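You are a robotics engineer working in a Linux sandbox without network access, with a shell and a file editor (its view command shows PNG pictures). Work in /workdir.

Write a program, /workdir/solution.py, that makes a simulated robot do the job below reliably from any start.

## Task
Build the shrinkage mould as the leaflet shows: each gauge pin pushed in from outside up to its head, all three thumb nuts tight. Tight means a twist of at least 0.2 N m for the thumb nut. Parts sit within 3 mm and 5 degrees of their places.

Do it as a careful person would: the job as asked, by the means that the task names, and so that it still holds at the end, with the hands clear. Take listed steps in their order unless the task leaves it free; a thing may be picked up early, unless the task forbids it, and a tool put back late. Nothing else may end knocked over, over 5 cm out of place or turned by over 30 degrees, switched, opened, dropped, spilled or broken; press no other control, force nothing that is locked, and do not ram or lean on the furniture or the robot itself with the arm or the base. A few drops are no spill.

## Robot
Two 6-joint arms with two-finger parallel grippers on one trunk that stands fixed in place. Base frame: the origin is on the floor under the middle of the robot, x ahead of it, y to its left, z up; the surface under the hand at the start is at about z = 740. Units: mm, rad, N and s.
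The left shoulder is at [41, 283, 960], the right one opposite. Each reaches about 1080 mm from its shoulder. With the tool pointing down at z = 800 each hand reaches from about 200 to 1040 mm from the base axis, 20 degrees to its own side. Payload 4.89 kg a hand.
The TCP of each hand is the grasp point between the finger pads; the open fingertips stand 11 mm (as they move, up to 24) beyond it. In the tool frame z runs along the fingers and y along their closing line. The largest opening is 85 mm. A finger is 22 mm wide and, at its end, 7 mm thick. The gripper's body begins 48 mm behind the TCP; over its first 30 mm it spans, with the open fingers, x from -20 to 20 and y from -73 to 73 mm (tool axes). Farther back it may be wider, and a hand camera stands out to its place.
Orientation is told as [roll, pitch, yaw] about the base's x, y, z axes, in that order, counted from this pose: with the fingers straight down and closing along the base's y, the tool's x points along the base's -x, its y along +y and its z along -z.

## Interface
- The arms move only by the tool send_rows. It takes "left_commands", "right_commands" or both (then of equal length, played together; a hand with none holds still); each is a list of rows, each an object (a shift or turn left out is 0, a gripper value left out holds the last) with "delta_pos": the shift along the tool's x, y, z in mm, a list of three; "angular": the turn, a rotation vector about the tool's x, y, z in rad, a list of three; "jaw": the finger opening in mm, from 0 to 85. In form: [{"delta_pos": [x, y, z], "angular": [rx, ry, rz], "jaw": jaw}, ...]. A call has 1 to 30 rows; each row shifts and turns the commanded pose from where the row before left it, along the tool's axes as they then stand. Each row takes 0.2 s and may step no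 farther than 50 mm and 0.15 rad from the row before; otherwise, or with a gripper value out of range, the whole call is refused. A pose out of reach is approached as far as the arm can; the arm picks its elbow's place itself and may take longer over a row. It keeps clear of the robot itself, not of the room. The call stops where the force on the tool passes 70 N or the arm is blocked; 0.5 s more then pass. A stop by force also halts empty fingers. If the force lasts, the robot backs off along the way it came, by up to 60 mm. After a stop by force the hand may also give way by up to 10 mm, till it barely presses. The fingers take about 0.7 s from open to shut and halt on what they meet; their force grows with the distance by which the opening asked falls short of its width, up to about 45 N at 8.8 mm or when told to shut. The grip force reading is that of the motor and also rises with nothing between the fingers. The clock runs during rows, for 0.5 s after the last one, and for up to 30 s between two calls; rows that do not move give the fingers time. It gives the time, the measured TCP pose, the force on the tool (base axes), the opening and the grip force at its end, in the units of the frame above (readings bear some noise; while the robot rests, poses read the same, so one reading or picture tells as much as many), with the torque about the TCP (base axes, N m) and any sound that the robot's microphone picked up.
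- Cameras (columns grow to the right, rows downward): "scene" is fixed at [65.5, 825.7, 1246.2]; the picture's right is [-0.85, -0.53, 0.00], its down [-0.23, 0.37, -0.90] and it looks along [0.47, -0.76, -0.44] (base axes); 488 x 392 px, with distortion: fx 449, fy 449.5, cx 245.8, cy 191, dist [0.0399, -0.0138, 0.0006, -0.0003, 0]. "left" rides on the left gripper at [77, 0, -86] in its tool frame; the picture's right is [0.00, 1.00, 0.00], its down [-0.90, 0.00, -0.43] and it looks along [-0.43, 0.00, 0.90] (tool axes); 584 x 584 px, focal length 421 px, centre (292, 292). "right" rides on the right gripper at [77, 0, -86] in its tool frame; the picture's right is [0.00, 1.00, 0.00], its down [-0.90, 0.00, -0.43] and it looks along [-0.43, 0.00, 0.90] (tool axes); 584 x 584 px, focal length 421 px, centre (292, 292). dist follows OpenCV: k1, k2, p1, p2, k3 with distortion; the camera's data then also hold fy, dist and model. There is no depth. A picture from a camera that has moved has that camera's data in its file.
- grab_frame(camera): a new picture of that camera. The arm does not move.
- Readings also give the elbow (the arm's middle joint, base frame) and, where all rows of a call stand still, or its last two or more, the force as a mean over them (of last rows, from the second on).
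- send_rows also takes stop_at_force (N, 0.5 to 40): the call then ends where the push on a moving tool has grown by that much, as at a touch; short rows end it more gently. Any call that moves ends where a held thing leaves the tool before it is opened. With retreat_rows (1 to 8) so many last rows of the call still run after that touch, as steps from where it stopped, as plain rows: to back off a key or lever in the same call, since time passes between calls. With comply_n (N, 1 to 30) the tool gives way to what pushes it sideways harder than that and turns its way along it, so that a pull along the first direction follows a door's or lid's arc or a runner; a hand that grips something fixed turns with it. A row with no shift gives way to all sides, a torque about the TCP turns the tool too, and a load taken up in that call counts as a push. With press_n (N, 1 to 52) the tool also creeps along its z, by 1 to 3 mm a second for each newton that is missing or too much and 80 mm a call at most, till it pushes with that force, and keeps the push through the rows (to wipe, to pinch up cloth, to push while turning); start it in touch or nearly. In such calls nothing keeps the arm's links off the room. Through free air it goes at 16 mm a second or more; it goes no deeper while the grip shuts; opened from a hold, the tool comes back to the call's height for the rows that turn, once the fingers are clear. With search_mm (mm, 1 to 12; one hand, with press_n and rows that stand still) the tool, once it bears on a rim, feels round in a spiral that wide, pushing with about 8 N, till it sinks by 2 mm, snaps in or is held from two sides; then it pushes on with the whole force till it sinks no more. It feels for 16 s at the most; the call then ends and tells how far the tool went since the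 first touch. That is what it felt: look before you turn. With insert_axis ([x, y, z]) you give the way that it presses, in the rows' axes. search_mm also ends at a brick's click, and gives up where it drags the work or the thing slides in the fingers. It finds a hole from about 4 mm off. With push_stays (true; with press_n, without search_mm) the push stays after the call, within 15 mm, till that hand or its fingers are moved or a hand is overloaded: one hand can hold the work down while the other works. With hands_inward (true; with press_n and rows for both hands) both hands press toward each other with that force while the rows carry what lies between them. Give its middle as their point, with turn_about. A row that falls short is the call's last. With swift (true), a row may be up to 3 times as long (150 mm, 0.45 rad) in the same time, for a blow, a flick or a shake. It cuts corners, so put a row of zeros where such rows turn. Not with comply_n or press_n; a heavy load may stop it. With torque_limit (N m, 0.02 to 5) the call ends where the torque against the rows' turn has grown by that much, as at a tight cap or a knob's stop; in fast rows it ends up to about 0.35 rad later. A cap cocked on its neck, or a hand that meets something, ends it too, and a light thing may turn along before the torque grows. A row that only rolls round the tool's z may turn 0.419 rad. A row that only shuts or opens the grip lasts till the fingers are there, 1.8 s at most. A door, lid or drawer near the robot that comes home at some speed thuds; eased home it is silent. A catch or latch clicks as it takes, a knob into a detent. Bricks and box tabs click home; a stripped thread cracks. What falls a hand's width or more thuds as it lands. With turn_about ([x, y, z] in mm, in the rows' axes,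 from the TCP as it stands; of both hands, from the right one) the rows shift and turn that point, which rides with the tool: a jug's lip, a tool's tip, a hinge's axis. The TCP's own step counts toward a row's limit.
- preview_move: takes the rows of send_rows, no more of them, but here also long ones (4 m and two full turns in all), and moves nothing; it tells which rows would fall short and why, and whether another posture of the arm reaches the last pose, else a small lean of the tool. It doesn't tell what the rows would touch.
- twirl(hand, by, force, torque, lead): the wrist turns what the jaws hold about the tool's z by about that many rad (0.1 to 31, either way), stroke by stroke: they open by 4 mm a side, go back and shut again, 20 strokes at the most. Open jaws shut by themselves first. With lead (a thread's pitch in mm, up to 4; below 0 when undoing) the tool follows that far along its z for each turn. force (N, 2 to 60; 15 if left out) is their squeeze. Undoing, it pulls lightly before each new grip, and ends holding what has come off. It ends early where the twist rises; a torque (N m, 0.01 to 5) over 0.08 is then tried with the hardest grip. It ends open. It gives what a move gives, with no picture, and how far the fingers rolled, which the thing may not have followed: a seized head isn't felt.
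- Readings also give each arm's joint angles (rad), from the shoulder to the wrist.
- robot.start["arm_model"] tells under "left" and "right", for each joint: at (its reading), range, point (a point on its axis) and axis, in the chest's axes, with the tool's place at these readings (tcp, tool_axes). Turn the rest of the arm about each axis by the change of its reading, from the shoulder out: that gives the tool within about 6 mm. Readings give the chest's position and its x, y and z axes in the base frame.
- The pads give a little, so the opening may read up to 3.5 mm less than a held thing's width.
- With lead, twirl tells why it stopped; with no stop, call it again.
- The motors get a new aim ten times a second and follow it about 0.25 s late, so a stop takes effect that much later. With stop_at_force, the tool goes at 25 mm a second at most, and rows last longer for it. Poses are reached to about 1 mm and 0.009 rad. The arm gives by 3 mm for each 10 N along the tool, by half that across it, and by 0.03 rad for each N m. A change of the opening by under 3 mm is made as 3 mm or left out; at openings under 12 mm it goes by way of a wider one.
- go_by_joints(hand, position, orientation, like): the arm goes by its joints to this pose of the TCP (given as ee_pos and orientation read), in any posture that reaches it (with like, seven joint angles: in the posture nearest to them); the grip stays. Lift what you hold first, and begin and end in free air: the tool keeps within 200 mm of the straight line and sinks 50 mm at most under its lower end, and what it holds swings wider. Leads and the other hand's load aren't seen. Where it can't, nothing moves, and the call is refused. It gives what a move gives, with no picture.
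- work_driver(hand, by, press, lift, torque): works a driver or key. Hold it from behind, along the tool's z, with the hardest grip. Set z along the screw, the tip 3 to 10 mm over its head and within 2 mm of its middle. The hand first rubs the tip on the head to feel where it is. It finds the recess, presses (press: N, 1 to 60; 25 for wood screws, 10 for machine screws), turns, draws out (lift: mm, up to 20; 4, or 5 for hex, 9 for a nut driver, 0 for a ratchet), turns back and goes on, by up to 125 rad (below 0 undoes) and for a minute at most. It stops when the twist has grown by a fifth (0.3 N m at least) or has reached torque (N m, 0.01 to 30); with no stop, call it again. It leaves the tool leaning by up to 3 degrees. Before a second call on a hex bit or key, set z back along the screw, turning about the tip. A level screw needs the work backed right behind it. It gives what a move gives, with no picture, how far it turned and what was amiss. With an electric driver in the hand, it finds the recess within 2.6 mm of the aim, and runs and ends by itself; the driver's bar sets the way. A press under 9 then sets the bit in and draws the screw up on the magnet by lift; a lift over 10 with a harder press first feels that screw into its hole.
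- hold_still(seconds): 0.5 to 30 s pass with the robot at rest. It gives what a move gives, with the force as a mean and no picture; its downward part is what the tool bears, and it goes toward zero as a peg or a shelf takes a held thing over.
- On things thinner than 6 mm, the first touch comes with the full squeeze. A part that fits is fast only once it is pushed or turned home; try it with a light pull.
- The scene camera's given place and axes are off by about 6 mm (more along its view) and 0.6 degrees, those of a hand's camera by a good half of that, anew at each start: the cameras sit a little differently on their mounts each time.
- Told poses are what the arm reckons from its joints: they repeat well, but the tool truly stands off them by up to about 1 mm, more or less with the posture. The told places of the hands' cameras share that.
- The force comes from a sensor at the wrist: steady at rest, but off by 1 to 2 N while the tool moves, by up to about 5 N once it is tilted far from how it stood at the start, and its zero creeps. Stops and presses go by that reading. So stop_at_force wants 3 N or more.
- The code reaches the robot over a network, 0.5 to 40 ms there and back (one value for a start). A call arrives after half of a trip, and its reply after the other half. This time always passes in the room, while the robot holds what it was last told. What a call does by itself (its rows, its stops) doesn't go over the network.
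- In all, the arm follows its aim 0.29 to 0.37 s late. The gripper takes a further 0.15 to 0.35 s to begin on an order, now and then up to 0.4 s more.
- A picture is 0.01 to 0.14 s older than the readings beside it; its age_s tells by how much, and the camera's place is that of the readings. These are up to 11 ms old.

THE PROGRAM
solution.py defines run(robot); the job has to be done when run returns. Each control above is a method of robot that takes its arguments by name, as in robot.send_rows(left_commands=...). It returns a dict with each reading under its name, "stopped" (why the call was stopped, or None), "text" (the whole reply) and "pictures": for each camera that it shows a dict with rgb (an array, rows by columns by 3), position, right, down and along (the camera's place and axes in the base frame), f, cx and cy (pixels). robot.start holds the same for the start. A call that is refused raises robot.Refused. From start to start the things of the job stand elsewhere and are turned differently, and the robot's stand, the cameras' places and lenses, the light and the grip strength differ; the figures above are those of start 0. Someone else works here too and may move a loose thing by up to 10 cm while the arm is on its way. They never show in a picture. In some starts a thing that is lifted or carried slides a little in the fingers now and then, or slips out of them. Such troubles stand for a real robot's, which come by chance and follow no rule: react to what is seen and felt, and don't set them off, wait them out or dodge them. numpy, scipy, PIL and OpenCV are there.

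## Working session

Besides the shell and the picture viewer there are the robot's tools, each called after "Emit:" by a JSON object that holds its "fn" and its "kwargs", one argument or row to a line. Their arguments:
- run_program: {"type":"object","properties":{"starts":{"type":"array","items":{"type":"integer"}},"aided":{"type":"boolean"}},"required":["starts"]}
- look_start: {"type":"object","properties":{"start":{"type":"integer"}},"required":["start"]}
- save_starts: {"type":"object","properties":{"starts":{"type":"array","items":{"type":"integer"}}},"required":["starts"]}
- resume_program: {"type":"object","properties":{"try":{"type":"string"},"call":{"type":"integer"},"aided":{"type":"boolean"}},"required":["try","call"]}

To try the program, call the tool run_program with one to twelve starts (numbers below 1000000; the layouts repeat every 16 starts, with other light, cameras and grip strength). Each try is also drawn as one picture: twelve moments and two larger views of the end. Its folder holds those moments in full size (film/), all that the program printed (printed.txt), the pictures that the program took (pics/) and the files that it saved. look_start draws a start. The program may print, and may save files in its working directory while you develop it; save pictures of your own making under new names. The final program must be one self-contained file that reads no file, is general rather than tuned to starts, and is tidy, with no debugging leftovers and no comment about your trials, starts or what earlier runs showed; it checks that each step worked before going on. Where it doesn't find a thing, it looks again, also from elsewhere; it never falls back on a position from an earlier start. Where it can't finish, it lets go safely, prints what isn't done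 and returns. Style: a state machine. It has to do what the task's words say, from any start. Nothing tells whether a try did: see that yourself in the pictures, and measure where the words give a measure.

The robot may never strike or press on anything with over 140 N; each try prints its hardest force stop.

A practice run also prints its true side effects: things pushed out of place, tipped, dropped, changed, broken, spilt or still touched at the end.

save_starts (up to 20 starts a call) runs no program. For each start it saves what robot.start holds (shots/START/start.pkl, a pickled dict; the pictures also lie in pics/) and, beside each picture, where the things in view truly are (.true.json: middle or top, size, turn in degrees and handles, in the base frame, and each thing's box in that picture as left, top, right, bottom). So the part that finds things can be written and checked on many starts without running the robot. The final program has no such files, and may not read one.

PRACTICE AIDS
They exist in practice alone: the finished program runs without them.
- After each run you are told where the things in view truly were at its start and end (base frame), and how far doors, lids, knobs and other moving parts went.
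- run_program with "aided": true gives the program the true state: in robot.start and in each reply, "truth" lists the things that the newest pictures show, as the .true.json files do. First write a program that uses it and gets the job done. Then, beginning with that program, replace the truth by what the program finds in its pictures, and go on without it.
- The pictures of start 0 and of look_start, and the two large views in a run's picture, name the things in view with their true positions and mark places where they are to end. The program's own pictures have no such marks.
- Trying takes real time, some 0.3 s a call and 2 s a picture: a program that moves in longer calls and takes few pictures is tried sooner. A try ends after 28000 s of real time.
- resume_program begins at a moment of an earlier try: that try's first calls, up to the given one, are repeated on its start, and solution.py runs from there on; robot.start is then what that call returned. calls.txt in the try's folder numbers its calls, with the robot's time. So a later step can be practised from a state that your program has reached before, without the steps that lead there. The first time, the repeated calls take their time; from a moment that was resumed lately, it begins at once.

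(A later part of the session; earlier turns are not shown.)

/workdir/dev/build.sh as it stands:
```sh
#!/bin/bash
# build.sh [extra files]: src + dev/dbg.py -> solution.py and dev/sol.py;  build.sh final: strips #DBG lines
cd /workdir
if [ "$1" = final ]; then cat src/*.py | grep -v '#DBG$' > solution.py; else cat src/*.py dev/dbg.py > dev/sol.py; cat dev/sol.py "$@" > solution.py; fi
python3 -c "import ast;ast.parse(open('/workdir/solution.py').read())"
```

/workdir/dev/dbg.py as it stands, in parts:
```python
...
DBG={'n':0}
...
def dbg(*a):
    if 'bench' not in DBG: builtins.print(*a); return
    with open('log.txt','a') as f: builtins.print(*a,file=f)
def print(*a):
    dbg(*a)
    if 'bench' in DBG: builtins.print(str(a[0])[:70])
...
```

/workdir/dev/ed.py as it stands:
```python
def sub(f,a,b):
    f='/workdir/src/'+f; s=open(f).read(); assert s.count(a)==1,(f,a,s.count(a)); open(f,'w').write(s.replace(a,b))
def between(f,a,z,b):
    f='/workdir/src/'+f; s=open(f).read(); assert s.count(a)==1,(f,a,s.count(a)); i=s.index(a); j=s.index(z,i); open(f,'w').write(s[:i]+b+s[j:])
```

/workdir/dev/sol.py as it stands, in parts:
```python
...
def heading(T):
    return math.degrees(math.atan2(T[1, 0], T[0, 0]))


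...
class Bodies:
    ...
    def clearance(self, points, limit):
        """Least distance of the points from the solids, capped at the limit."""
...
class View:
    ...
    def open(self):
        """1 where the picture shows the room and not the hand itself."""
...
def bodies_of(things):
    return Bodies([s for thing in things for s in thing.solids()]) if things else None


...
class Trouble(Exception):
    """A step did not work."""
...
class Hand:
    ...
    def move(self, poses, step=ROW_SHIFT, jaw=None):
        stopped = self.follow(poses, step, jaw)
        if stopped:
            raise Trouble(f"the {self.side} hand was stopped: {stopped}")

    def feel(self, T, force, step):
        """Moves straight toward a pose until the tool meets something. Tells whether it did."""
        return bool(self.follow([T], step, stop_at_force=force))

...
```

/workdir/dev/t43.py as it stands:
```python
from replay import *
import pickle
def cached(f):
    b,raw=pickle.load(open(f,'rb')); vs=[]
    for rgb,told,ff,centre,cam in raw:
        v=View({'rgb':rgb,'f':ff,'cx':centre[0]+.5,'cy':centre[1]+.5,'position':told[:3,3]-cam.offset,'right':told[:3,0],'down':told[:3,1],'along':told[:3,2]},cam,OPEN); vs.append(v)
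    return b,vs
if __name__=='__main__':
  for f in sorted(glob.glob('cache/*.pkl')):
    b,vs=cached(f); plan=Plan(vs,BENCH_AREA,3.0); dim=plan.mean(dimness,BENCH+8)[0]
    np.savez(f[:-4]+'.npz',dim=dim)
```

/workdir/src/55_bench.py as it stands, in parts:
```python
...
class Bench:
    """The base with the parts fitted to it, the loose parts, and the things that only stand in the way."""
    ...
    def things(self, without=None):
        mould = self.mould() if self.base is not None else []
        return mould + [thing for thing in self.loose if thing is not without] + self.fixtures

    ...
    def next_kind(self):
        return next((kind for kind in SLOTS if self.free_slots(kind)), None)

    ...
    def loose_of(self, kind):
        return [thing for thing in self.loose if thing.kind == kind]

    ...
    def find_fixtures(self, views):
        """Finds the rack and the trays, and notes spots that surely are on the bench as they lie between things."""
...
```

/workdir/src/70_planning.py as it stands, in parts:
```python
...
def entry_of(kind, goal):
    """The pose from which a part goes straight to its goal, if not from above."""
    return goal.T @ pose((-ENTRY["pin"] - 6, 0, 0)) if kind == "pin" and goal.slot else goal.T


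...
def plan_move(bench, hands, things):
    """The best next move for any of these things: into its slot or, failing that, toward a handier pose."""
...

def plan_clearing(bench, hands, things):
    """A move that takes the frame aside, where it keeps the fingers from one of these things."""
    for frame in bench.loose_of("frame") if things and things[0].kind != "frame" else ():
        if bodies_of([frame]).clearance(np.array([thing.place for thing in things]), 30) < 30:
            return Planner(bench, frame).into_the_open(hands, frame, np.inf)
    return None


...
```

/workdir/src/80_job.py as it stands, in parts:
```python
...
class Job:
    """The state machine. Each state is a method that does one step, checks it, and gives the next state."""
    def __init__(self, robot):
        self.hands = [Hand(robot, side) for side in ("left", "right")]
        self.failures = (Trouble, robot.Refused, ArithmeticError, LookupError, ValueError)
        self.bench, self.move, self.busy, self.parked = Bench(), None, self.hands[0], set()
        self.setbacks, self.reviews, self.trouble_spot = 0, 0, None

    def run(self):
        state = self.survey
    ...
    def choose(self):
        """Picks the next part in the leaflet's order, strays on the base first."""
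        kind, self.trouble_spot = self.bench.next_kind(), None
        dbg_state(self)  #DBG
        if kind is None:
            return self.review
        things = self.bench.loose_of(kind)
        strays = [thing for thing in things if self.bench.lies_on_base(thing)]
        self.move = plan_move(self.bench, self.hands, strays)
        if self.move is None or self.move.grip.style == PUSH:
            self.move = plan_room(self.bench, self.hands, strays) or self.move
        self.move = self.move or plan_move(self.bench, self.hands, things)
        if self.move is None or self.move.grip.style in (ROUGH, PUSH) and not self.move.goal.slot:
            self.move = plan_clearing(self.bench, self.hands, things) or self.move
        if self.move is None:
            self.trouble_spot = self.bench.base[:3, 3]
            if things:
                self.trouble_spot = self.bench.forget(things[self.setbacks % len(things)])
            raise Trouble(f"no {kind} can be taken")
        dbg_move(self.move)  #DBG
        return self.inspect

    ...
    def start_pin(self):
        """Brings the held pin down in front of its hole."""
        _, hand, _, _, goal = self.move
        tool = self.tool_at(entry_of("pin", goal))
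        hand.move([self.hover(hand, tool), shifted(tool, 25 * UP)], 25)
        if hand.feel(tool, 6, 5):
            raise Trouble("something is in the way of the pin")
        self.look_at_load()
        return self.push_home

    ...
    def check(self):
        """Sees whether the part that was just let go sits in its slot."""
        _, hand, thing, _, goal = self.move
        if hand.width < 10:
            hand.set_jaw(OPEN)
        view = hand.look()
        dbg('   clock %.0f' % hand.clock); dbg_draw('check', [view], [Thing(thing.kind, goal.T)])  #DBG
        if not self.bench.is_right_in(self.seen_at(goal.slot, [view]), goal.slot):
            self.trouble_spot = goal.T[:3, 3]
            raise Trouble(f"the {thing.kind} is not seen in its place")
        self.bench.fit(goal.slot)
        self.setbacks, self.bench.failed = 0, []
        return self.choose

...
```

```bash
cd /workdir && python3 - <<'E'
import sys; sys.path.insert(0,'dev')
from ed import *
sub('70_planning.py','''def plan_clearing(bench, hands, things):
    """A move that takes the frame aside, where it keeps the fingers from one of these things."""
    for frame in bench.loose_of("frame") if things and things[0].kind != "frame" else ():
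        if bodies_of([frame]).clearance(np.array([thing.place for thing in things]), 30) < 30:''','''def plan_clearing(bench, hands, places):
    """A move that takes the frame aside, where it keeps the fingers from one of these places."""
    for frame in bench.loose_of("frame") if places and bench.next_kind() != "frame" else ():
        if bodies_of([frame]).clearance(np.array(places), 30) < 30:''')
sub('80_job.py','''        self.move = plan_move(self.bench, self.hands, strays)
''','''        self.move = plan_clearing(self.bench, self.hands, self.blocked) or plan_move(self.bench, self.hands, strays)
''')
sub('80_job.py','''self.move = plan_clearing(self.bench, self.hands, things) or self.move''','''self.move = plan_clearing(self.bench, self.hands, [thing.place for thing in things]) or self.move''')
sub('80_job.py','''        self.setbacks, self.reviews, self.trouble_spot = 0, 0, None
''','''        self.setbacks, self.reviews, self.trouble_spot = 0, 0, None
        self.blocked = []  # places where a pin could not be brought down
''')
sub('80_job.py','''        if hand.feel(tool, 6, 5):
            raise Trouble("something is in the way of the pin")''','''        if hand.feel(tool, 6, 5):
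            self.blocked.append(entry_of("pin", goal)[:3, 3])
            raise Trouble("something is in the way of the pin")''')
sub('80_job.py','''        self.setbacks, self.bench.failed = 0, []
''','''        self.setbacks, self.blocked, self.bench.failed = 0, [], []
''')
E
cat > dev/faults.py <<'E'

_ff = Bench.find_fixtures
def _no_rack(self, views):
    _ff(self, views)
    if abs(self.base[0, 3] - 580) < 4 and abs(self.base[1, 3] + 9) < 4:
        dbg('FAULT rack forgotten'); self.fixtures = [t for t in self.fixtures if t.kind != 'rack']
Bench.find_fixtures = _no_rack
_sp = Job.start_pin
def start_pin(self):
    place = entry_of('pin', self.move.goal)[:3, 3]
    frames = bodies_of(self.bench.loose_of('frame'))
    if frames and frames.clearance(place[None], 12) < 12 and not DBG.get('faked'):
        DBG['faked'] = 1; dbg('FAULT fake touch')
        self.blocked.append(place)
        raise Trouble('something is in the way of the pin')
    return _sp(self)
Job.start_pin = start_pin
E
dev/build.sh dev/faults.py; cd dev; cat > t46.py <<'E'
from t43 import *
sol.dbg=lambda *a,**k:None
done=set()
for f in sorted(glob.glob('cache/*.pkl'),key=lambda f:-int(f[:-4].split('start')[-1])):
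    n=int(f[:-4].split('start')[-1])
    if n%16 in done: continue
    done.add(n%16)
    b,vs=cached(f); b.find_fixtures(vs)
    print(n%16,n,[(t.kind,round(t.score,2),t.place[:2].round().tolist(),round(heading(t.T))) for t in b.fixtures if t.kind!='leaflet'],flush=True)
E
python3 t46.py; cat dbg.py | grep -n "def dbg_restore" -A22
```

```text
7 87 [('rack', 0.54, [693.0, -291.0], 90), ('tray', 0.82, [478.0, 309.0], 99), ('tray', 0.75, [471.0, -301.0], -90)]
6 86 [('rack', 0.54, [648.0, -291.0], -90), ('tray', 0.92, [419.0, -301.0], -90), ('tray', 0.88, [420.0, 301.0], 90)]
5 85 [('rack', 0.71, [549.0, -253.0], -96), ('tray', 0.8, [370.0, 300.0], 90), ('tray', 0.79, [369.0, -300.0], -90)]
4 84 [('rack', 0.62, [792.0, -240.0], 90), ('tray', 0.76, [570.0, 351.0], 90), ('tray', 0.71, [567.0, -241.0], -94)]
3 83 [('rack', 0.59, [639.0, -178.0], -90), ('tray', 0.86, [404.0, 401.0], 94), ('tray', 0.76, [421.0, -200.0], -90)]
2 82 [('rack', 0.6, [575.0, -344.0], 88), ('tray', 0.87, [385.0, -308.0], -89), ('tray', 0.84, [370.0, 249.0], 91)]
1 81 [('rack', 0.54, [743.0, -290.0], -90), ('tray', 0.85, [520.0, -301.0], -90), ('tray', 0.84, [514.0, 315.0], 92)]
0 80 [('rack', 0.7, [629.0, -295.0], 86), ('tray', 0.84, [419.0, 301.0], 90), ('tray', 0.7, [419.0, -299.0], -90)]
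15 79 [('rack', 0.61, [714.0, -328.0], -94), ('tray', 0.73, [470.0, 256.0], 90), ('tray', 0.65, [500.0, -382.0], -90)]
14 78 [('rack', 0.54, [790.0, -234.0], 86), ('tray', 0.77, [570.0, -201.0], -90), ('tray', 0.74, [570.0, 399.0], 90)]
13 77 [('rack', 0.64, [743.0, -389.0], -90), ('tray', 0.77, [519.0, 208.0], 90), ('tray', 0.73, [526.0, -361.0], -88)]
12 76 [('rack', 0.66, [789.0, -340.0], -90), ('tray', 0.69, [565.0, 234.0], 87), ('tray', 0.66, [557.0, -350.0], -94)]
11 75 [('rack', 0.7, [692.0, -240.0], 90), ('tray', 0.73, [469.0, -250.0], -90), ('tray', 0.73, [470.0, 350.0], 90)]
10 74 [('rack', 0.69, [692.0, -390.0], -90), ('tray', 0.82, [457.0, -346.0], -93), ('tray', 0.75, [469.0, 200.0], 90)]
9 73 [('rack', 0.68, [677.0, -307.0], 89), ('tray', 0.8, [470.0, -325.0], -82), ('tray', 0.75, [470.0, 301.0], 90)]
8 72 [('rack', 0.62, [642.0, -239.0], -90), ('tray', 0.92, [400.0, 346.0], 91), ('tray', 0.73, [406.0, -224.0], -93)]
19:def dbg_restore(job,blob):
20-    import pickle,base64
21-    d=pickle.loads(base64.b64decode(blob)); b=job.bench
22-    b.base,b.fitted,b.spots=d['base'],d['fitted'],d['spots']; b.loose=[Thing(*t) for t in d['loose']]; b.fixtures=[Thing(*t) for t in d['fixtures']]
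23-    b.rim=ConvexHull(b.spots[:,:2]).equations-(0,0,38)
24-    for h,(m,o,g,bias) in zip(job.hands,d['hands']):
25-        h.camera.mount,h.camera.offset,h.camera.gains,h.bias=m,o,g,bias; h.aim=h.pose=shifted(h.pose,bias)
26-    job.busy=job.hands[d['busy']]
27-def extra_text(t): return ' / '.join(l for l in t.split('\n') if not l.startswith(('left_','right_','chest','clock')))[:400]
28-def dbg_things(b):
29-    for t in b.things(): dbg('  ',t.kind,'%.2f'%t.score,t.place,'yaw %.0f rise %.1f'%(heading(t.T),math.degrees(math.asin(np.clip(t.T[2,0],-1,1)))))
30-def dbg_move(m):
31-    tool=m.thing.T@inverse(m.grip.held); t2=m.goal.T@inverse(m.grip.held)
32-    dbg('   MOVE %s %s at'%(m.hand.side,m.thing.kind),np.round(m.thing.place),'->',m.goal.slot or np.round(m.goal.T[:3,3]),'cost %.1f grip %.1f open %.0f'%(m.cost,m.grip.cost,m.grip.opening),'held',np.round(m.grip.held[:3,3],1),'lean %.0f/%.0f'%(angle_between(tool[:3,2],-UP),angle_between(t2[:3,2],-UP)),'cpu %.0f'%time.process_time())
33-def dbg_draw(name,views,items,whole=0):
34-    ims=[]; DBG['n']+=1
35-    import pickle
36-    plain=lambda t:('bench',t.base,t.fitted,[plain(x) for x in t.loose],[plain(x) for x in t.fixtures],t.spots) if isinstance(t,Bench) else (t.kind,t.T)
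37-    pickle.dump(([dict(png=cv2.imencode('.png',v.rgb)[1],told=v.told,mount=v.camera.mount,gains=v.camera.gains,f=v.f,centre=v.centre,jaw=v.jaw) for v in views],[plain(t) for t in items],plain(DBG['bench'])),open('d%03d_%s.pkl'%(DBG['n'],name),'wb'))
38-    for v in views:
39-        if whole: sc=1.5; M=np.array([[sc,0,.25],[0,sc,.25]]); size=876
40-        else:
41-            t=items[0]; uv=v.project(t.place); r=np.linalg.norm(t.shape.skin,axis=1).max()*1.1+12
```

Emit:
{"fn": "run_program", "kwargs": {
  "starts": [88,89,90,91,92,94,99,101,102,103]
}}

```text
start 88: the program ran to its end; ended at 1903 s after 812 calls; force stops 0; side effects: none; picture: runs/018_start88/film.png
truly, at the start (base frame, mm): mould base middle [563.0, 64.0, 778.0], turned -89.0 degrees; mould wall middle [574.0, -240.0, 768.0], turned -90.0 degrees; mould wall middle [620.0, -240.0, 768.0], turned -90.0 degrees; mould wall middle [666.0, -240.0, 768.0], turned -90.0 degrees; mould wall middle [776.0, -107.0, 760.0], turned -102.0 degrees; end block middle [497.0, -182.0, 760.0], turned 126.0 degrees; gauge pin middle [415.0, 556.0, 748.0], turned -69.0 degrees; end block middle [394.0, 1.0, 760.0], turned -148.0 degrees; gauge pin middle [463.0, 367.0, 748.0], turned -102.0 degrees; end block middle [501.0, -271.0, 760.0], turned -162.0 degrees; gauge pin middle [395.0, 94.0, 748.0], turned -45.0 degrees; end block middle [518.0, -330.0, 760.0], turned 81.0 degrees; gauge pin middle [444.0, -94.0, 750.0], turned 74.0 degrees; end block middle [524.0, -443.0, 760.0], turned 93.0 degrees; gauge pin middle [583.0, -100.0, 748.0], turned 68.0 degrees; end block middle [510.0, -387.0, 760.0], turned 148.0 degrees
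truly, at the end (base frame, mm): mould base middle [563.0, 64.0, 778.0], turned -89.0 degrees; mould wall middle [539.0, 63.0, 776.0], turned 90.0 degrees; mould wall middle [639.0, 64.0, 776.0], turned -89.0 degrees; mould wall middle [488.0, 63.0, 776.0], turned 91.0 degrees; mould wall middle [589.0, 64.0, 776.0], turned 90.0 degrees; end block middle [515.0, -25.0, 776.0], turned 90.0 degrees; gauge pin middle [563.0, 154.0, 776.0], turned 91.0 degrees; end block middle [564.0, -25.0, 776.0], turned 91.0 degrees; end block middle [513.0, 152.0, 776.0], turned 91.0 degrees; gauge pin middle [513.0, 153.0, 776.0], turned 91.0 degrees; end block middle [615.0, -24.0, 776.0], turned 90.0 degrees; gauge pin middle [565.0, -27.0, 776.0], turned -89.0 degrees; end block middle [613.0, 153.0, 776.0], turned 91.0 degrees; gauge pin middle [615.0, -26.0, 776.0], turned -89.0 degrees; end block middle [563.0, 152.0, 776.0], turned 91.0 degrees; gauge pin middle [515.0, -27.0, 776.0], turned -90.0 degrees
carry: the nut slipped out of the fingers
carry: the nut slipped out of the fingers
carry: the nut slipped out of the fingers
The mould is built.

start 89: the program ran to its end; ended at 1754 s after 745 calls; force stops 0; side effects: none; picture: runs/018_start89/film.png
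truly, at the start (base frame, mm): mould base middle [719.0, 46.0, 778.0], turned 95.0 degrees; mould wall middle [609.0, -305.0, 768.0], turned -91.0 degrees; mould wall middle [654.0, -306.0, 768.0], turned -91.0 degrees; mould wall middle [748.0, -248.0, 768.0], turned 89.0 degrees; mould wall middle [813.0, -318.0, 760.0], turned 102.0 degrees; end block middle [559.0, -452.0, 760.0], turned 172.0 degrees; gauge pin middle [479.0, 121.0, 748.0], turned 4.0 degrees; end block middle [509.0, -133.0, 760.0], turned -37.0 degrees; gauge pin middle [438.0, 301.0, 750.0], turned 142.0 degrees; end block middle [517.0, -563.0, 760.0], turned -18.0 degrees; gauge pin middle [438.0, 160.0, 748.0], turned -7.0 degrees; end block middle [524.0, -53.0, 760.0], turned 158.0 degrees; gauge pin middle [506.0, 56.0, 748.0], turned 57.0 degrees; end block middle [593.0, -510.0, 760.0], turned -101.0 degrees; gauge pin middle [676.0, -130.0, 748.0], turned 39.0 degrees; end block middle [733.0, -481.0, 760.0], turned 149.0 degrees
truly, at the end (base frame, mm): mould base middle [719.0, 46.0, 778.0], turned 95.0 degrees; mould wall middle [745.0, 48.0, 776.0], turned -85.0 degrees; mould wall middle [695.0, 44.0, 776.0], turned -85.0 degrees; mould wall middle [794.0, 53.0, 776.0], turned 95.0 degrees; mould wall middle [645.0, 39.0, 776.0], turned 95.0 degrees; end block middle [712.0, 134.0, 776.0], turned 95.0 degrees; gauge pin middle [662.0, 131.0, 776.0], turned 95.0 degrees; gauge pin middle [762.0, 140.0, 776.0], turned 95.0 degrees; end block middle [762.0, 139.0, 776.0], turned -85.0 degrees; gauge pin middle [711.0, 136.0, 776.0], turned 96.0 degrees; end block middle [728.0, -43.0, 776.0], turned 95.0 degrees; end block middle [662.0, 130.0, 776.0], turned -85.0 degrees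; filling frame middle [720.0, 45.0, 810.0], turned 95.0 degrees; thumb nut middle [834.0, -4.0, 820.0], turned -11.0 degrees; thumb nut middle [823.0, 115.0, 820.0], turned 79.0 degrees
carry: the nut has slid in the fingers
The mould is built.

start 90: the program ran to its end; ended at 2049 s after 894 calls; force stops 0; side effects: none; picture: runs/018_start90/film.png
truly, at the start (base frame, mm): mould base middle [638.0, -79.0, 778.0], turned -3.0 degrees; mould wall middle [641.0, -354.0, 768.0], turned 87.0 degrees; mould wall middle [670.0, -390.0, 768.0], turned -90.0 degrees; mould wall middle [725.0, -361.0, 768.0], turned -98.0 degrees; mould wall middle [877.0, -434.0, 760.0], turned -74.0 degrees; end block middle [556.0, -250.0, 760.0], turned 33.0 degrees; gauge pin middle [427.0, 132.0, 748.0], turned 88.0 degrees; end block middle [793.0, -147.0, 760.0], turned 17.0 degrees; gauge pin middle [664.0, 336.0, 748.0], turned -112.0 degrees; end block middle [451.0, -80.0, 760.0], turned 115.0 degrees; gauge pin middle [525.0, 410.0, 748.0], turned 17.0 degrees; end block middle [556.0, -512.0, 760.0], turned -62.0 degrees; gauge pin middle [488.0, -303.0, 756.0], turned 150.0 degrees; end block middle [711.0, -579.0, 760.0], turned -129.0 degrees; gauge pin middle [554.0, -420.0, 748.0], turned 170.0 degrees; end block middle [489.0, -552.0, 760.0], turned 96.0 degrees
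truly, at the end (base frame, mm): mould base middle [638.0, -79.0, 778.0], turned -3.0 degrees; mould wall middle [642.0, -4.0, 776.0], turned -3.0 degrees; mould wall middle [639.0, -54.0, 776.0], turned -2.0 degrees; mould wall middle [637.0, -104.0, 776.0], turned 177.0 degrees; mould wall middle [634.0, -154.0, 776.0], turned 177.0 degrees; end block middle [547.0, -124.0, 776.0], turned -3.0 degrees; gauge pin middle [728.0, -84.0, 776.0], turned -3.0 degrees; end block middle [724.0, -134.0, 776.0], turned -3.0 degrees; gauge pin middle [725.0, -134.0, 776.0], turned -3.0 degrees; end block middle [549.0, -75.0, 776.0], turned 177.0 degrees; end block middle [726.0, -84.0, 776.0], turned -3.0 degrees; gauge pin middle [550.0, -25.0, 776.0], turned 177.0 degrees; end block middle [729.0, -33.0, 776.0], turned 177.0 degrees; gauge pin middle [546.0, -124.0, 776.0], turned 177.0 degrees; end block middle [552.0, -25.0, 776.0], turned 177.0 degrees; gauge pin middle [548.0, -75.0, 776.0], turned 177.0 degrees
pick: the fingers did not shut on the pin
carry: the nut slipped out of the fingers
The mould is built.

start 91: the program ran to its end; ended at 1691 s after 707 calls; force stops 0; side effects: none; picture: runs/018_start91/film.png
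truly, at the start (base frame, mm): mould base middle [592.0, 67.0, 778.0], turned 87.0 degrees; mould wall middle [624.0, -240.0, 768.0], turned -90.0 degrees; mould wall middle [670.0, -240.0, 768.0], turned -90.0 degrees; mould wall middle [716.0, -240.0, 768.0], turned -90.0 degrees; mould wall middle [820.0, -77.0, 760.0], turned -94.0 degrees; end block middle [536.0, -180.0, 760.0], turned -66.0 degrees; gauge pin middle [435.0, 164.0, 748.0], turned 93.0 degrees; end block middle [534.0, -116.0, 760.0], turned -142.0 degrees; gauge pin middle [450.0, 255.0, 756.0], turned 61.0 degrees; end block middle [556.0, -379.0, 760.0], turned 135.0 degrees; gauge pin middle [424.0, 467.0, 748.0], turned 51.0 degrees; end block middle [457.0, -465.0, 760.0], turned 170.0 degrees; gauge pin middle [559.0, -253.0, 748.0], turned -11.0 degrees; end block middle [640.0, -423.0, 760.0], turned 135.0 degrees; gauge pin middle [433.0, -53.0, 748.0], turned 81.0 degrees; end block middle [691.0, -412.0, 760.0], turned -160.0 degrees
truly, at the end (base frame, mm): mould base middle [592.0, 67.0, 778.0], turned 87.0 degrees; mould wall middle [667.0, 64.0, 776.0], turned -93.0 degrees; mould wall middle [517.0, 71.0, 776.0], turned -93.0 degrees; mould wall middle [617.0, 66.0, 776.0], turned -93.0 degrees; mould wall middle [568.0, 68.0, 776.0], turned -93.0 degrees; end block middle [538.0, -19.0, 776.0], turned -93.0 degrees; gauge pin middle [547.0, 160.0, 776.0], turned 87.0 degrees; end block middle [588.0, -22.0, 776.0], turned 87.0 degrees; gauge pin middle [596.0, 157.0, 776.0], turned 87.0 degrees; end block middle [637.0, -24.0, 776.0], turned 87.0 degrees; gauge pin middle [646.0, 155.0, 776.0], turned 87.0 degrees; end block middle [547.0, 158.0, 776.0], turned -93.0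 degrees; gauge pin middle [588.0, -24.0, 776.0], turned -93.0 degrees; end block middle [646.0, 153.0, 776.0], turned -93.0 degrees; gauge pin middle [637.0, -26.0, 776.0], turned -93.0 degrees; end block middle [596.0, 156.0, 776.0], turned -93.0 degrees
The mould is built.

start 92: the program ran to its end; ended at 1797 s after 752 calls; force stops 0; side effects: none; picture: runs/018_start92/film.png
truly, at the start (base frame, mm): mould base middle [725.0, -50.0, 778.0], turned -90.0 degrees; mould wall middle [683.0, -461.0, 745.0], turned -89.0 degrees; mould wall middle [721.0, -195.0, 760.0], turned -178.0 degrees; mould wall middle [938.0, -334.0, 760.0], turned 85.0 degrees; mould wall middle [862.0, -340.0, 768.0], turned -90.0 degrees; end block middle [549.0, -31.0, 760.0], turned -101.0 degrees; gauge pin middle [761.0, 470.0, 748.0], turned 82.0 degrees; end block middle [626.0, -565.0, 760.0], turned 101.0 degrees; gauge pin middle [743.0, 374.0, 748.0], turned -102.0 degrees; end block middle [842.0, -493.0, 760.0], turned 44.0 degrees; gauge pin middle [533.0, 127.0, 756.0], turned 81.0 degrees; end block middle [631.0, -391.0, 760.0], turned -68.0 degrees; gauge pin middle [562.0, -150.0, 748.0], turned -92.0 degrees; end block middle [548.0, -577.0, 760.0], turned -70.0 degrees; gauge pin middle [613.0, -330.0, 748.0], turned 115.0 degrees; end block middle [551.0, -527.0, 760.0], turned -128.0 degrees
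truly, at the end (base frame, mm): mould base middle [725.0, -50.0, 778.0], turned -90.0 degrees; mould wall middle [800.0, -50.0, 776.0], turned -90.0 degrees; mould wall middle [650.0, -50.0, 776.0], turned 90.0 degrees; mould wall middle [701.0, -51.0, 776.0], turned -90.0 degrees; mould wall middle [751.0, -50.0, 776.0], turned 90.0 degrees; end block middle [676.0, 38.0, 776.0], turned -90.0 degrees; end block middle [726.0, -139.0, 776.0], turned 90.0 degrees; gauge pin middle [726.0, 40.0, 776.0], turned 90.0 degrees; end block middle [776.0, -139.0, 776.0], turned 90.0 degrees; gauge pin middle [676.0, 41.0, 776.0], turned 90.0 degrees; end block middle [675.0, -139.0, 776.0], turned -90.0 degrees; gauge pin middle [675.0, -141.0, 776.0], turned -91.0 degrees; end block middle [775.0, 38.0, 776.0], turned -90.0 degrees; gauge pin middle [776.0, -141.0, 776.0], turned -89.0 degrees; end block middle [725.0, 38.0, 776.0], turned -90.0 degrees; gauge pin middle [726.0, -141.0, 776.0], turned -90.0 degrees
carry: the nut has slid in the fingers
The mould is built.

start 94: the program ran to its end; ended at 2098 s after 900 calls; force stops 0; side effects: none; picture: runs/018_start94/film.png
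truly, at the start (base frame, mm): mould base middle [790.0, 113.0, 778.0], turned 94.0 degrees; mould wall middle [722.0, -229.0, 768.0], turned -94.0 degrees; mould wall middle [768.0, -232.0, 768.0], turned -94.0 degrees; mould wall middle [813.0, -235.0, 768.0], turned -94.0 degrees; mould wall middle [852.0, -358.0, 767.0], turned 87.0 degrees; end block middle [647.0, -333.0, 760.0], turned 155.0 degrees; gauge pin middle [526.0, 389.0, 748.0], turned 89.0 degrees; end block middle [656.0, -63.0, 760.0], turned -42.0 degrees; gauge pin middle [588.0, 450.0, 756.0], turned 41.0 degrees; end block middle [1008.0, -181.0, 760.0], turned 131.0 degrees; gauge pin middle [524.0, 455.0, 750.0], turned 17.0 degrees; end block middle [661.0, -446.0, 760.0], turned -87.0 degrees; gauge pin middle [598.0, 9.0, 748.0], turned -83.0 degrees; end block middle [629.0, -244.0, 760.0], turned -9.0 degrees; gauge pin middle [644.0, -398.0, 748.0], turned -161.0 degrees; end block middle [788.0, -380.0, 760.0], turned -45.0 degrees
truly, at the end (base frame, mm): mould base middle [790.0, 113.0, 778.0], turned 94.0 degrees; mould wall middle [765.0, 111.0, 776.0], turned -86.0 degrees; mould wall middle [815.0, 114.0, 776.0], turned 94.0 degrees; mould wall middle [865.0, 117.0, 776.0], turned -86.0 degrees; mould wall middle [715.0, 108.0, 776.0], turned 94.0 degrees; end block middle [734.0, 198.0, 776.0], turned 94.0 degrees; gauge pin middle [834.0, 206.0, 776.0], turned 94.0 degrees; end block middle [745.0, 21.0, 776.0], turned -86.0 degrees; gauge pin middle [734.0, 200.0, 776.0], turned 94.0 degrees; end block middle [834.0, 204.0, 776.0], turned 94.0 degrees; gauge pin middle [784.0, 202.0, 776.0], turned 93.0 degrees; end block middle [784.0, 201.0, 776.0], turned -86.0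 degrees; end block middle [845.0, 27.0, 776.0], turned -86.0 degrees; gauge pin middle [745.0, 20.0, 776.0], turned -86.0 degrees; filling frame middle [790.0, 113.0, 810.0], turned 94.0 degrees; thumb nut middle [896.0, 180.0, 820.0], turned -15.0 degrees
carry: the mould is not where it was
start_pin: something is in the way of the pin
The mould is built.

start 99: the program ran to its end; ended at 2104 s after 874 calls; force stops 0; side effects: none; picture: runs/018_start99/film.png
truly, at the start (base frame, mm): mould base middle [649.0, 111.0, 778.0], turned 93.0 degrees; mould wall middle [573.0, -178.0, 768.0], turned -90.0 degrees; mould wall middle [619.0, -178.0, 768.0], turned -90.0 degrees; mould wall middle [665.0, -178.0, 768.0], turned -90.0 degrees; mould wall middle [711.0, -178.0, 768.0], turned -90.0 degrees; end block middle [437.0, 167.0, 760.0], turned -39.0 degrees; gauge pin middle [393.0, 365.0, 756.0], turned -79.0 degrees; end block middle [668.0, -347.0, 760.0], turned -52.0 degrees; gauge pin middle [565.0, 609.0, 748.0], turned -52.0 degrees; end block middle [774.0, -133.0, 760.0], turned -7.0 degrees; gauge pin middle [473.0, 503.0, 748.0], turned -90.0 degrees; end block middle [361.0, -249.0, 760.0], turned 5.0 degrees; gauge pin middle [610.0, -365.0, 748.0], turned 60.0 degrees; end block middle [461.0, 101.0, 760.0], turned 157.0 degrees; gauge pin middle [545.0, -428.0, 748.0], turned -79.0 degrees; end block middle [497.0, -307.0, 760.0], turned 61.0 degrees
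truly, at the end (base frame, mm): mould base middle [649.0, 111.0, 778.0], turned 93.0 degrees; mould wall middle [674.0, 113.0, 776.0], turned -87.0 degrees; mould wall middle [624.0, 110.0, 776.0], turned -87.0 degrees; mould wall middle [574.0, 107.0, 776.0], turned -87.0 degrees; mould wall middle [724.0, 115.0, 776.0], turned -87.0 degrees; end block middle [594.0, 197.0, 776.0], turned 93.0 degrees; gauge pin middle [594.0, 198.0, 776.0], turned 93.0 degrees; gauge pin middle [644.0, 201.0, 776.0], turned 93.0 degrees; end block middle [693.0, 203.0, 776.0], turned 93.0 degrees; gauge pin middle [693.0, 204.0, 776.0], turned 93.0 degrees; end block middle [643.0, 200.0, 776.0], turned 93.0 degrees; filling frame middle [649.0, 111.0, 810.0], turned 93.0 degrees; thumb nut middle [755.0, 178.0, 820.0], turned -24.0 degrees; pin rest middle [404.0, 402.0, 749.0], turned -86.0 degrees
start_pin: something is in the way of the pin
seat: the frame has slid in the fingers
The mould is built.

start 101: the program ran to its end; ended at 2139 s after 888 calls; force stops 0; side effects: none; picture: runs/018_start101/film.png
truly, at the start (base frame, mm): mould base middle [492.0, 17.0, 778.0], turned -88.0 degrees; mould wall middle [480.0, -246.0, 768.0], turned -96.0 degrees; mould wall middle [742.0, -344.0, 760.0], turned -94.0 degrees; mould wall middle [572.0, -256.0, 768.0], turned -96.0 degrees; mould wall middle [678.0, -151.0, 760.0], turned -85.0 degrees; end block middle [714.0, 44.0, 760.0], turned -5.0 degrees; gauge pin middle [616.0, 433.0, 748.0], turned 95.0 degrees; end block middle [731.0, -207.0, 760.0], turned -81.0 degrees; gauge pin middle [481.0, 400.0, 748.0], turned 85.0 degrees; end block middle [445.0, -435.0, 760.0], turned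 -54.0 degrees; gauge pin middle [423.0, 459.0, 748.0], turned -141.0 degrees; end block middle [504.0, -571.0, 760.0], turned 55.0 degrees; gauge pin middle [413.0, -176.0, 748.0], turned -46.0 degrees; end block middle [647.0, -490.0, 760.0], turned 120.0 degrees; gauge pin middle [323.0, -65.0, 748.0], turned 56.0 degrees; end block middle [519.0, -480.0, 760.0], turned -161.0 degrees
truly, at the end (base frame, mm): mould base middle [492.0, 17.0, 778.0], turned -88.0 degrees; mould wall middle [467.0, 16.0, 776.0], turned 92.0 degrees; mould wall middle [567.0, 20.0, 776.0], turned -88.0 degrees; mould wall middle [417.0, 13.0, 776.0], turned 92.0 degrees; mould wall middle [517.0, 18.0, 776.0], turned 92.0 degrees; end block middle [539.0, 107.0, 776.0], turned -88.0 degrees; gauge pin middle [489.0, 107.0, 776.0], turned 92.0 degrees; end block middle [545.0, -70.0, 776.0], turned -88.0 degrees; gauge pin middle [539.0, 109.0, 776.0], turned 93.0 degrees; end block middle [438.0, 103.0, 776.0], turned -88.0 degrees; gauge pin middle [438.0, 105.0, 776.0], turned 93.0 degrees; end block middle [489.0, 105.0, 776.0], turned -88.0 degrees; gauge pin middle [445.0, -75.0, 776.0], turned -87.0 degrees; end block middle [495.0, -72.0, 776.0], turned 92.0 degrees; end block middle [445.0, -74.0, 776.0], turned -88.0 degrees; filling frame middle [492.0, 17.0, 810.0], turned -88.0 degrees
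carry: the block slipped out of the fingers
start_pin: something is in the way of the pin
start_pin: the pin has slid in the fingers
carry: the pin slipped out of the fingers
pick: the nut slipped out of the fingers
pick: the nut slipped out of the fingers
The mould is built.

start 102: the program ran to its end; ended at 1928 s after 825 calls; force stops 0; side effects: none; picture: runs/018_start102/film.png
truly, at the start (base frame, mm): mould base middle [575.0, 0.0, 778.0], turned -90.0 degrees; mould wall middle [545.0, -269.0, 760.0], turned 88.0 degrees; mould wall middle [774.0, -289.0, 760.0], turned 101.0 degrees; mould wall middle [666.0, -290.0, 768.0], turned -90.0 degrees; mould wall middle [712.0, -290.0, 768.0], turned -90.0 degrees; end block middle [510.0, -328.0, 760.0], turned -3.0 degrees; gauge pin middle [419.0, 140.0, 748.0], turned -109.0 degrees; end block middle [749.0, -7.0, 760.0], turned -160.0 degrees; gauge pin middle [551.0, 453.0, 748.0], turned 67.0 degrees; end block middle [578.0, -430.0, 760.0], turned 82.0 degrees; gauge pin middle [377.0, 122.0, 748.0], turned -93.0 degrees; end block middle [500.0, -452.0, 760.0], turned 98.0 degrees; gauge pin middle [641.0, -147.0, 748.0], turned -158.0 degrees; end block middle [731.0, -457.0, 760.0], turned 109.0 degrees; gauge pin middle [499.0, -398.0, 748.0], turned -64.0 degrees; end block middle [451.0, -501.0, 760.0], turned 112.0 degrees
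truly, at the end (base frame, mm): mould base middle [575.0, 0.0, 778.0], turned -90.0 degrees; mould wall middle [650.0, -1.0, 776.0], turned -90.0 degrees; mould wall middle [550.0, -1.0, 776.0], turned 90.0 degrees; mould wall middle [600.0, 0.0, 776.0], turned 90.0 degrees; mould wall middle [500.0, 0.0, 776.0], turned 90.0 degrees; end block middle [525.0, -89.0, 776.0], turned -90.0 degrees; gauge pin middle [525.0, 90.0, 776.0], turned 90.0 degrees; gauge pin middle [625.0, 90.0, 776.0], turned 90.0 degrees; end block middle [575.0, -89.0, 776.0], turned 90.0 degrees; gauge pin middle [575.0, 90.0, 776.0], turned 89.0 degrees; end block middle [525.0, 89.0, 776.0], turned 90.0 degrees; gauge pin middle [525.0, -91.0, 776.0], turned -90.0 degrees; end block middle [625.0, 89.0, 776.0], turned 90.0 degrees; gauge pin middle [575.0, -91.0, 776.0], turned -91.0 degrees; end block middle [576.0, 89.0, 776.0], turned 90.0 degrees; filling frame middle [575.0, 0.0, 810.0], turned -90.0 degrees
carry: the wall slipped out of the fingers
carry: the pin has slid in the fingers
start_pin: something is in the way of the pin
carry: the pin has slid in the fingers
The mould is built.

start 103: the program ran to its end; ended at 1729 s after 752 calls; force stops 0; side effects: none; picture: runs/018_start103/film.png
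truly, at the start (base frame, mm): mould base middle [580.0, -9.0, 778.0], turned -1.0 degrees; mould wall middle [595.0, -319.0, 760.0], turned 92.0 degrees; mould wall middle [692.0, -373.0, 768.0], turned 91.0 degrees; mould wall middle [716.0, -290.0, 768.0], turned -90.0 degrees; mould wall middle [881.0, -346.0, 760.0], turned 42.0 degrees; end block middle [739.0, -80.0, 760.0], turned 88.0 degrees; gauge pin middle [465.0, 333.0, 756.0], turned 5.0 degrees; end block middle [806.0, -14.0, 760.0], turned -128.0 degrees; gauge pin middle [708.0, 436.0, 748.0], turned -26.0 degrees; end block middle [458.0, -507.0, 760.0], turned -96.0 degrees; gauge pin middle [790.0, 64.0, 748.0], turned -86.0 degrees; end block middle [526.0, -522.0, 760.0], turned -83.0 degrees; gauge pin middle [535.0, -342.0, 748.0], turned 52.0 degrees; end block middle [561.0, -236.0, 760.0], turned 179.0 degrees; gauge pin middle [670.0, -514.0, 748.0], turned 119.0 degrees; end block middle [536.0, -422.0, 760.0], turned 113.0 degrees
truly, at the end (base frame, mm): mould base middle [580.0, -9.0, 778.0], turned -1.0 degrees; mould wall middle [579.0, -35.0, 776.0], turned -1.0 degrees; mould wall middle [581.0, 65.0, 776.0], turned -1.0 degrees; mould wall middle [580.0, 15.0, 776.0], turned 179.0 degrees; mould wall middle [579.0, -85.0, 776.0], turned -1.0 degrees; end block middle [668.0, -61.0, 776.0], turned -1.0 degrees; gauge pin middle [670.0, -11.0, 776.0], turned -1.0 degrees; end block middle [668.0, -11.0, 776.0], turned 179.0 degrees; gauge pin middle [490.0, 41.0, 776.0], turned 179.0 degrees; end block middle [669.0, 39.0, 776.0], turned 179.0 degrees; gauge pin middle [671.0, 39.0, 776.0], turned -1.0 degrees; end block middle [492.0, 41.0, 776.0], turned -1.0 degrees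; gauge pin middle [669.0, -61.0, 776.0], turned -1.0 degrees; end block middle [490.0, -59.0, 776.0], turned 179.0 degrees; gauge pin middle [489.0, -58.0, 776.0], turned 179.0 degrees; end block middle [491.0, -9.0, 776.0], turned 179.0 degrees
The mould is built.
```

```bash
cd /workdir && F='^   \(wall\|block\|base\|nut\|tray\|rack\|leaflet\|frame\|pin\) \|^\[\(choose\|inspect\|pick\|carry\)\|state at\|call {.stop_at'; grep -c CRASH runs/018_*/log.txt | tr '\n' ' '; echo; echo == 94; grep -v "$F" runs/018_start94/log.txt | grep -B7 -A10 "mould is not where" | cut -c1-190; echo == 99; grep -v "$F" runs/018_start99/log.txt | grep -B14 -A16 "frame has slid" | cut -c1-190; echo == 101; grep -v "$F" runs/018_start101/log.txt | grep -B7 -A5 "pick: the nut slipped" | cut -c1-190; echo == frames; grep "MOVE .* frame" runs/018_start{94,99,101,102}/log.txt | cut -c10-150| uniq; echo == 103; grep -A2 "put_down" runs/018_start103/log.txt | grep rest
```

```text
runs/018_start101/log.txt:0 runs/018_start102/log.txt:0 runs/018_start103/log.txt:0 runs/018_start88/log.txt:0 runs/018_start89/log.txt:0 runs/018_start90/log.txt:0 runs/018_start91/log.txt:0 runs/018_start92/log.txt:0 runs/018_start94/log.txt:0 runs/018_start99/log.txt:0 
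== 94
   MOVE left pin at [600. 460. 756.] -> ('pin', 5) cost 2.8 grip 0.0 open 29 held [ 6.5  0.  19.3] lean 0/0 cpu 67
   width 15.7 [-0.3  0.4  0.5] [0.52 0.13 0.05]
   taken 0.8 0.34
   -> d046_taken.jpg
   brass -0.3 0.32
   -> d047_carry.jpg
   mould 0.29 [-0.24  0.53 -0.01] -0.45
carry: the mould is not where it was
TROUBLE left [729.07 259.   855.95] 15.7 705.0
[recover]
   MOVE left pin at [730. 252. 838.] -> [551. 125. 748.] cost 0.5 grip 0.0 open 29 held [ 7.3 -0.  19.3] lean 0/0 cpu 72
   brass -0.4 0.33
   -> d048_carry.jpg
[put_down]
   rest [-0.1   0.23 -0.09] [-0.2  0.4  0.7]
[search]
   -> d049_search.jpg
   MOVE left pin at [551. 125. 748.] -> ('pin', 5) cost 3.1 grip 0.0 open 29 held [-6.5  0.  19.3] lean 0/0 cpu 77
== 99
   -> d073_check.jpg
   filled? ('pin', 3) 0.60 [-1.56 -0.31  0.01] [0.59 0.6  0.26 0.21 0.08]
   MOVE left frame at [710. 355. 740.] -> ('frame', 0) cost 1.9 grip 0.0 open 71 held [ 0.   0.  27.2] lean 0/0 cpu 116
   -> d074_inspect.jpg
   seen 0.82 [ 0.43  0.11 -0.03] yaw -0.25 rise 0.0 z -0.0
   MOVE left frame at [710. 355. 740.] -> ('frame', 0) cost 1.8 grip 0.0 open 71 held [ 0.   0.  27.2] lean 0/0 cpu 116
   width 55.3 [-0.2 -0.3  2.2] [-0.12  0.1  -0.11]
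   in hand 0.68 [-0.37  0.27 -0.71] [0.09 0.12 0.13]
   -> d075_carry.jpg
   mould 0.67 [0.23 0.73 0.02] 0.02
[seat]
   rest [ -0.41  -0.35 -11.42] [ 1.5 -0.3 -0.3]
   in hand 0.47 [-0.44  0.62  1.35] [ 0.28 -0.3   0.01]
   -> d076_carry.jpg
seat: the frame has slid in the fingers
TROUBLE left [648.74 111.96 834.81] 55.7 1029.1
[recover]
   MOVE left frame at [648. 112. 831.] -> [410.  55. 740.] cost 0.4 grip 0.0 open 71 held [-0.4  0.6 28.6] lean 0/0 cpu 165
   in hand 0.65 [-0.26 -0.22 -1.6 ] [-0.44  0.47 -0.14]
   -> d077_carry.jpg
[put_down]
   rest [-0.15  0.54  0.39] [ 1.7  0.1 -2.6]
[search]
   -> d078_search.jpg
   MOVE left frame at [410.  55. 740.] -> ('frame', 0) cost 2.2 grip 0.0 open 71 held [ 0.   0.  27.2] lean 0/0 cpu 168
   -> d079_inspect.jpg
   seen 0.85 [ 0.01 -0.82 -0.21] yaw -0.34 rise -0.0 z -0.2
   MOVE left frame at [410.  54. 740.] -> ('frame', 0) cost 1.7 grip 0.0 open 71 held [ 0.   0.  27.2] lean 0/0 cpu 169
   width 54.7 [0.5 0.4 0. ] [-0.37 -0.31  0.76]
   in hand 0.74 [-0.46  0.25  0.23] [ 0.12 -0.32 -0.12]
   -> d080_carry.jpg
== 101
   -> d091_inspect.jpg
   seen 0.83 [ 0.05 -0.51 -1.03] yaw 0.19 rise -7.9 z 13.0
   MOVE left nut at [774. 480. 754.] -> [585. 255. 770.] cost 3.0 grip 1.5 open 42 held [ 0.  0. 18.] lean 30/52 cpu 147
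   width 26.9 [ 0.4 -0.9  0.1] [ 0.3   0.26 -0.27]
   taken -0.3 0.14
   -> d092_taken.jpg
   call {} stopped in row 3 (left hand): the held thing left the tool; the commanded pose is now the measured one [ 0.3 -1.1  0.4] 0.0
pick: the nut slipped out of the fingers
TROUBLE left [774.87 489.62 793.18] 0.0 1485.3
[recover]
[search]
   found nut 0.89 [775.73 487.4  753.97] [-0.09 -0.    1.  ] yaw -114 []
   -> d093_search.jpg
--
   -> d097_inspect.jpg
   seen 0.83 [-0.16 -0.42  0.51] yaw -0.18 rise -89.6 z 30.5
   MOVE left nut at [585. 255. 770.] -> ('nut', 0) cost 1.7 grip 0.0 open 42 held [ 0.  0. 13.] lean 0/0 cpu 155
   width 26.0 [-0.1 -0.9  0.9] [-0.63  0.24  0.46]
   taken 0.2 0.38
   -> d098_taken.jpg
   call {} stopped in row 3 (left hand): the held thing left the tool; the commanded pose is now the measured one [-0.8 -1.1 -0.2] 0.0
pick: the nut slipped out of the fingers
TROUBLE left [584.2  254.57 803.05] 0.0 1567.5
[recover]
[search]
   found nut 0.91 [582.26 255.09 771.02] [-1.   -0.   -0.01] yaw -179 []
   -> d099_search.jpg
== frames
start94/log.txt:   MOVE left frame at [755. 349. 740.] -> ('frame', 0) cost 1.9 grip 0.0 open 71 held [ 0.   0.  27.2] lean 0/0 cpu 120
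start94/log.txt:   MOVE left frame at [755. 349. 740.] -> ('frame', 0) cost 1.7 grip 0.0 open 71 held [ 0.   0.  27.2] lean 0/0 cpu 121
start99/log.txt:   MOVE left frame at [633. 346. 741.] -> [710. 355. 740.] cost 1.9 grip 0.0 open 71 held [ 0.   0.  27.2] lean 0/0 cpu 86
start99/log.txt:   MOVE left frame at [633. 346. 741.] -> [710. 355. 740.] cost 1.4 grip 0.0 open 71 held [ 0.   0.  27.2] lean 0/0 cpu 90
start99/log.txt:   MOVE left frame at [710. 355. 740.] -> ('frame', 0) cost 1.9 grip 0.0 open 71 held [ 0.   0.  27.2] lean 0/0 cpu 116
start99/log.txt:   MOVE left frame at [710. 355. 740.] -> ('frame', 0) cost 1.8 grip 0.0 open 71 held [ 0.   0.  27.2] lean 0/0 cpu 116
start99/log.txt:   MOVE left frame at [648. 112. 831.] -> [410.  55. 740.] cost 0.4 grip 0.0 open 71 held [-0.4  0.6 28.6] lean 0/0 cpu 165
start99/log.txt:   MOVE left frame at [410.  55. 740.] -> ('frame', 0) cost 2.2 grip 0.0 open 71 held [ 0.   0.  27.2] lean 0/0 cpu 168
start99/log.txt:   MOVE left frame at [410.  54. 740.] -> ('frame', 0) cost 1.7 grip 0.0 open 71 held [ 0.   0.  27.2] lean 0/0 cpu 169
start101/log.txt:   MOVE left frame at [585. 250. 740.] -> [660. 230. 740.] cost 1.5 grip 0.0 open 71 held [ 0.   0.  27.2] lean 0/0 cpu 86
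start101/log.txt:   MOVE left frame at [585. 249. 740.] -> [660. 230. 740.] cost 1.0 grip 0.0 open 71 held [ 0.   0.  27.2] lean 0/0 cpu 89
start101/log.txt:   MOVE left frame at [660. 230. 740.] -> ('frame', 0) cost 2.9 grip 0.0 open 71 held [ 0.   0.  27.2] lean 0/0 cpu 128
start101/log.txt:   MOVE left frame at [660. 230. 740.] -> ('frame', 0) cost 1.7 grip 0.0 open 71 held [ 0.   0.  27.2] lean 0/0 cpu 129
start102/log.txt:   MOVE left frame at [617. 249. 740.] -> ('frame', 0) cost 1.9 grip 0.0 open 71 held [ 0.   0.  27.2] lean 0/0 cpu 128
start102/log.txt:   MOVE left frame at [618. 249. 740.] -> ('frame', 0) cost 1.7 grip 0.0 open 71 held [ 0.   0.  27.2] lean 0/0 cpu 129
== 103
   rest [-0.22 -0.74 -0.82] [-1.1 -0.4  0.1]
   rest [ 0.25 -0.19  0.28] [ 1.7 -1.5  3.1]
   rest [ 0.14 -0.88 -0.05] [ 0.5 -0.9  2.2]
```

```bash
cd /workdir && grep -A14 "FAULT fake" runs/018_start94/log.txt | cut -c1-170;  grep -A16 "FAULT fake" runs/018_start102/log.txt | grep "state at"; grep -n "def state" -A14 dev/util.py; grep -n "def new_hands" -A8 dev/util.py; python3 -c "
from PIL import Image
a=Image.open('runs/018_start94/d047_carry.jpg').resize((640,640)); b=Image.open('runs/018_start99/d076_carry.jpg').resize((640,640))
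s=Image.new('RGB',(1280,640)); s.paste(a,(0,0)); s.paste(b,(640,0)); s.save('view/a.png')"
```

```text
FAULT fake touch
start_pin: something is in the way of the pin
TROUBLE left [782.4  263.94 855.94] 15.7 923.4
[recover]
   MOVE left pin at [783. 256. 838.] -> [551. 125. 748.] cost 0.5 grip 0.0 open 29 held [ 7.8 -0.  19.3] lean 0/0 cpu 100
[carry]
   brass -0.2 0.32
   -> d066_carry.jpg
[put_down]
   call {'stop_at_force': 4} stopped in row 9 (left hand): the force on the tool changed by as much as was asked; the commanded pose now lies on the row's line, as far al
   rest [-0.12 -0.83 -0.16] [0.5 0.3 0.4]
[search]
   -> d067_search.jpg
[choose]
   state at clock 972.7
   state at clock 847.3
68:def state(f):
69-    import pickle
70-    d=pickle.load(open(f,'rb')); b=Bench()
71-    b.base,b.fitted,b.spots=d['base'],d['fitted'],d['spots']; b.loose=[Thing(*t) for t in d['loose']]; b.fixtures=[Thing(*t) for t in d['fixtures']]
72-    b.rim=ConvexHull(b.spots[:,:2]).equations-(0,0,38)
73-    return b
74-def new_hands():
75-    import pickle
76-    class R: start=pickle.load(open('shots/0/start.pkl','rb'))
77-    return [Hand(R,h) for h in('left','right')]
74:def new_hands():
75-    import pickle
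76-    class R: start=pickle.load(open('shots/0/start.pkl','rb'))
77-    return [Hand(R,h) for h in('left','right')]
```

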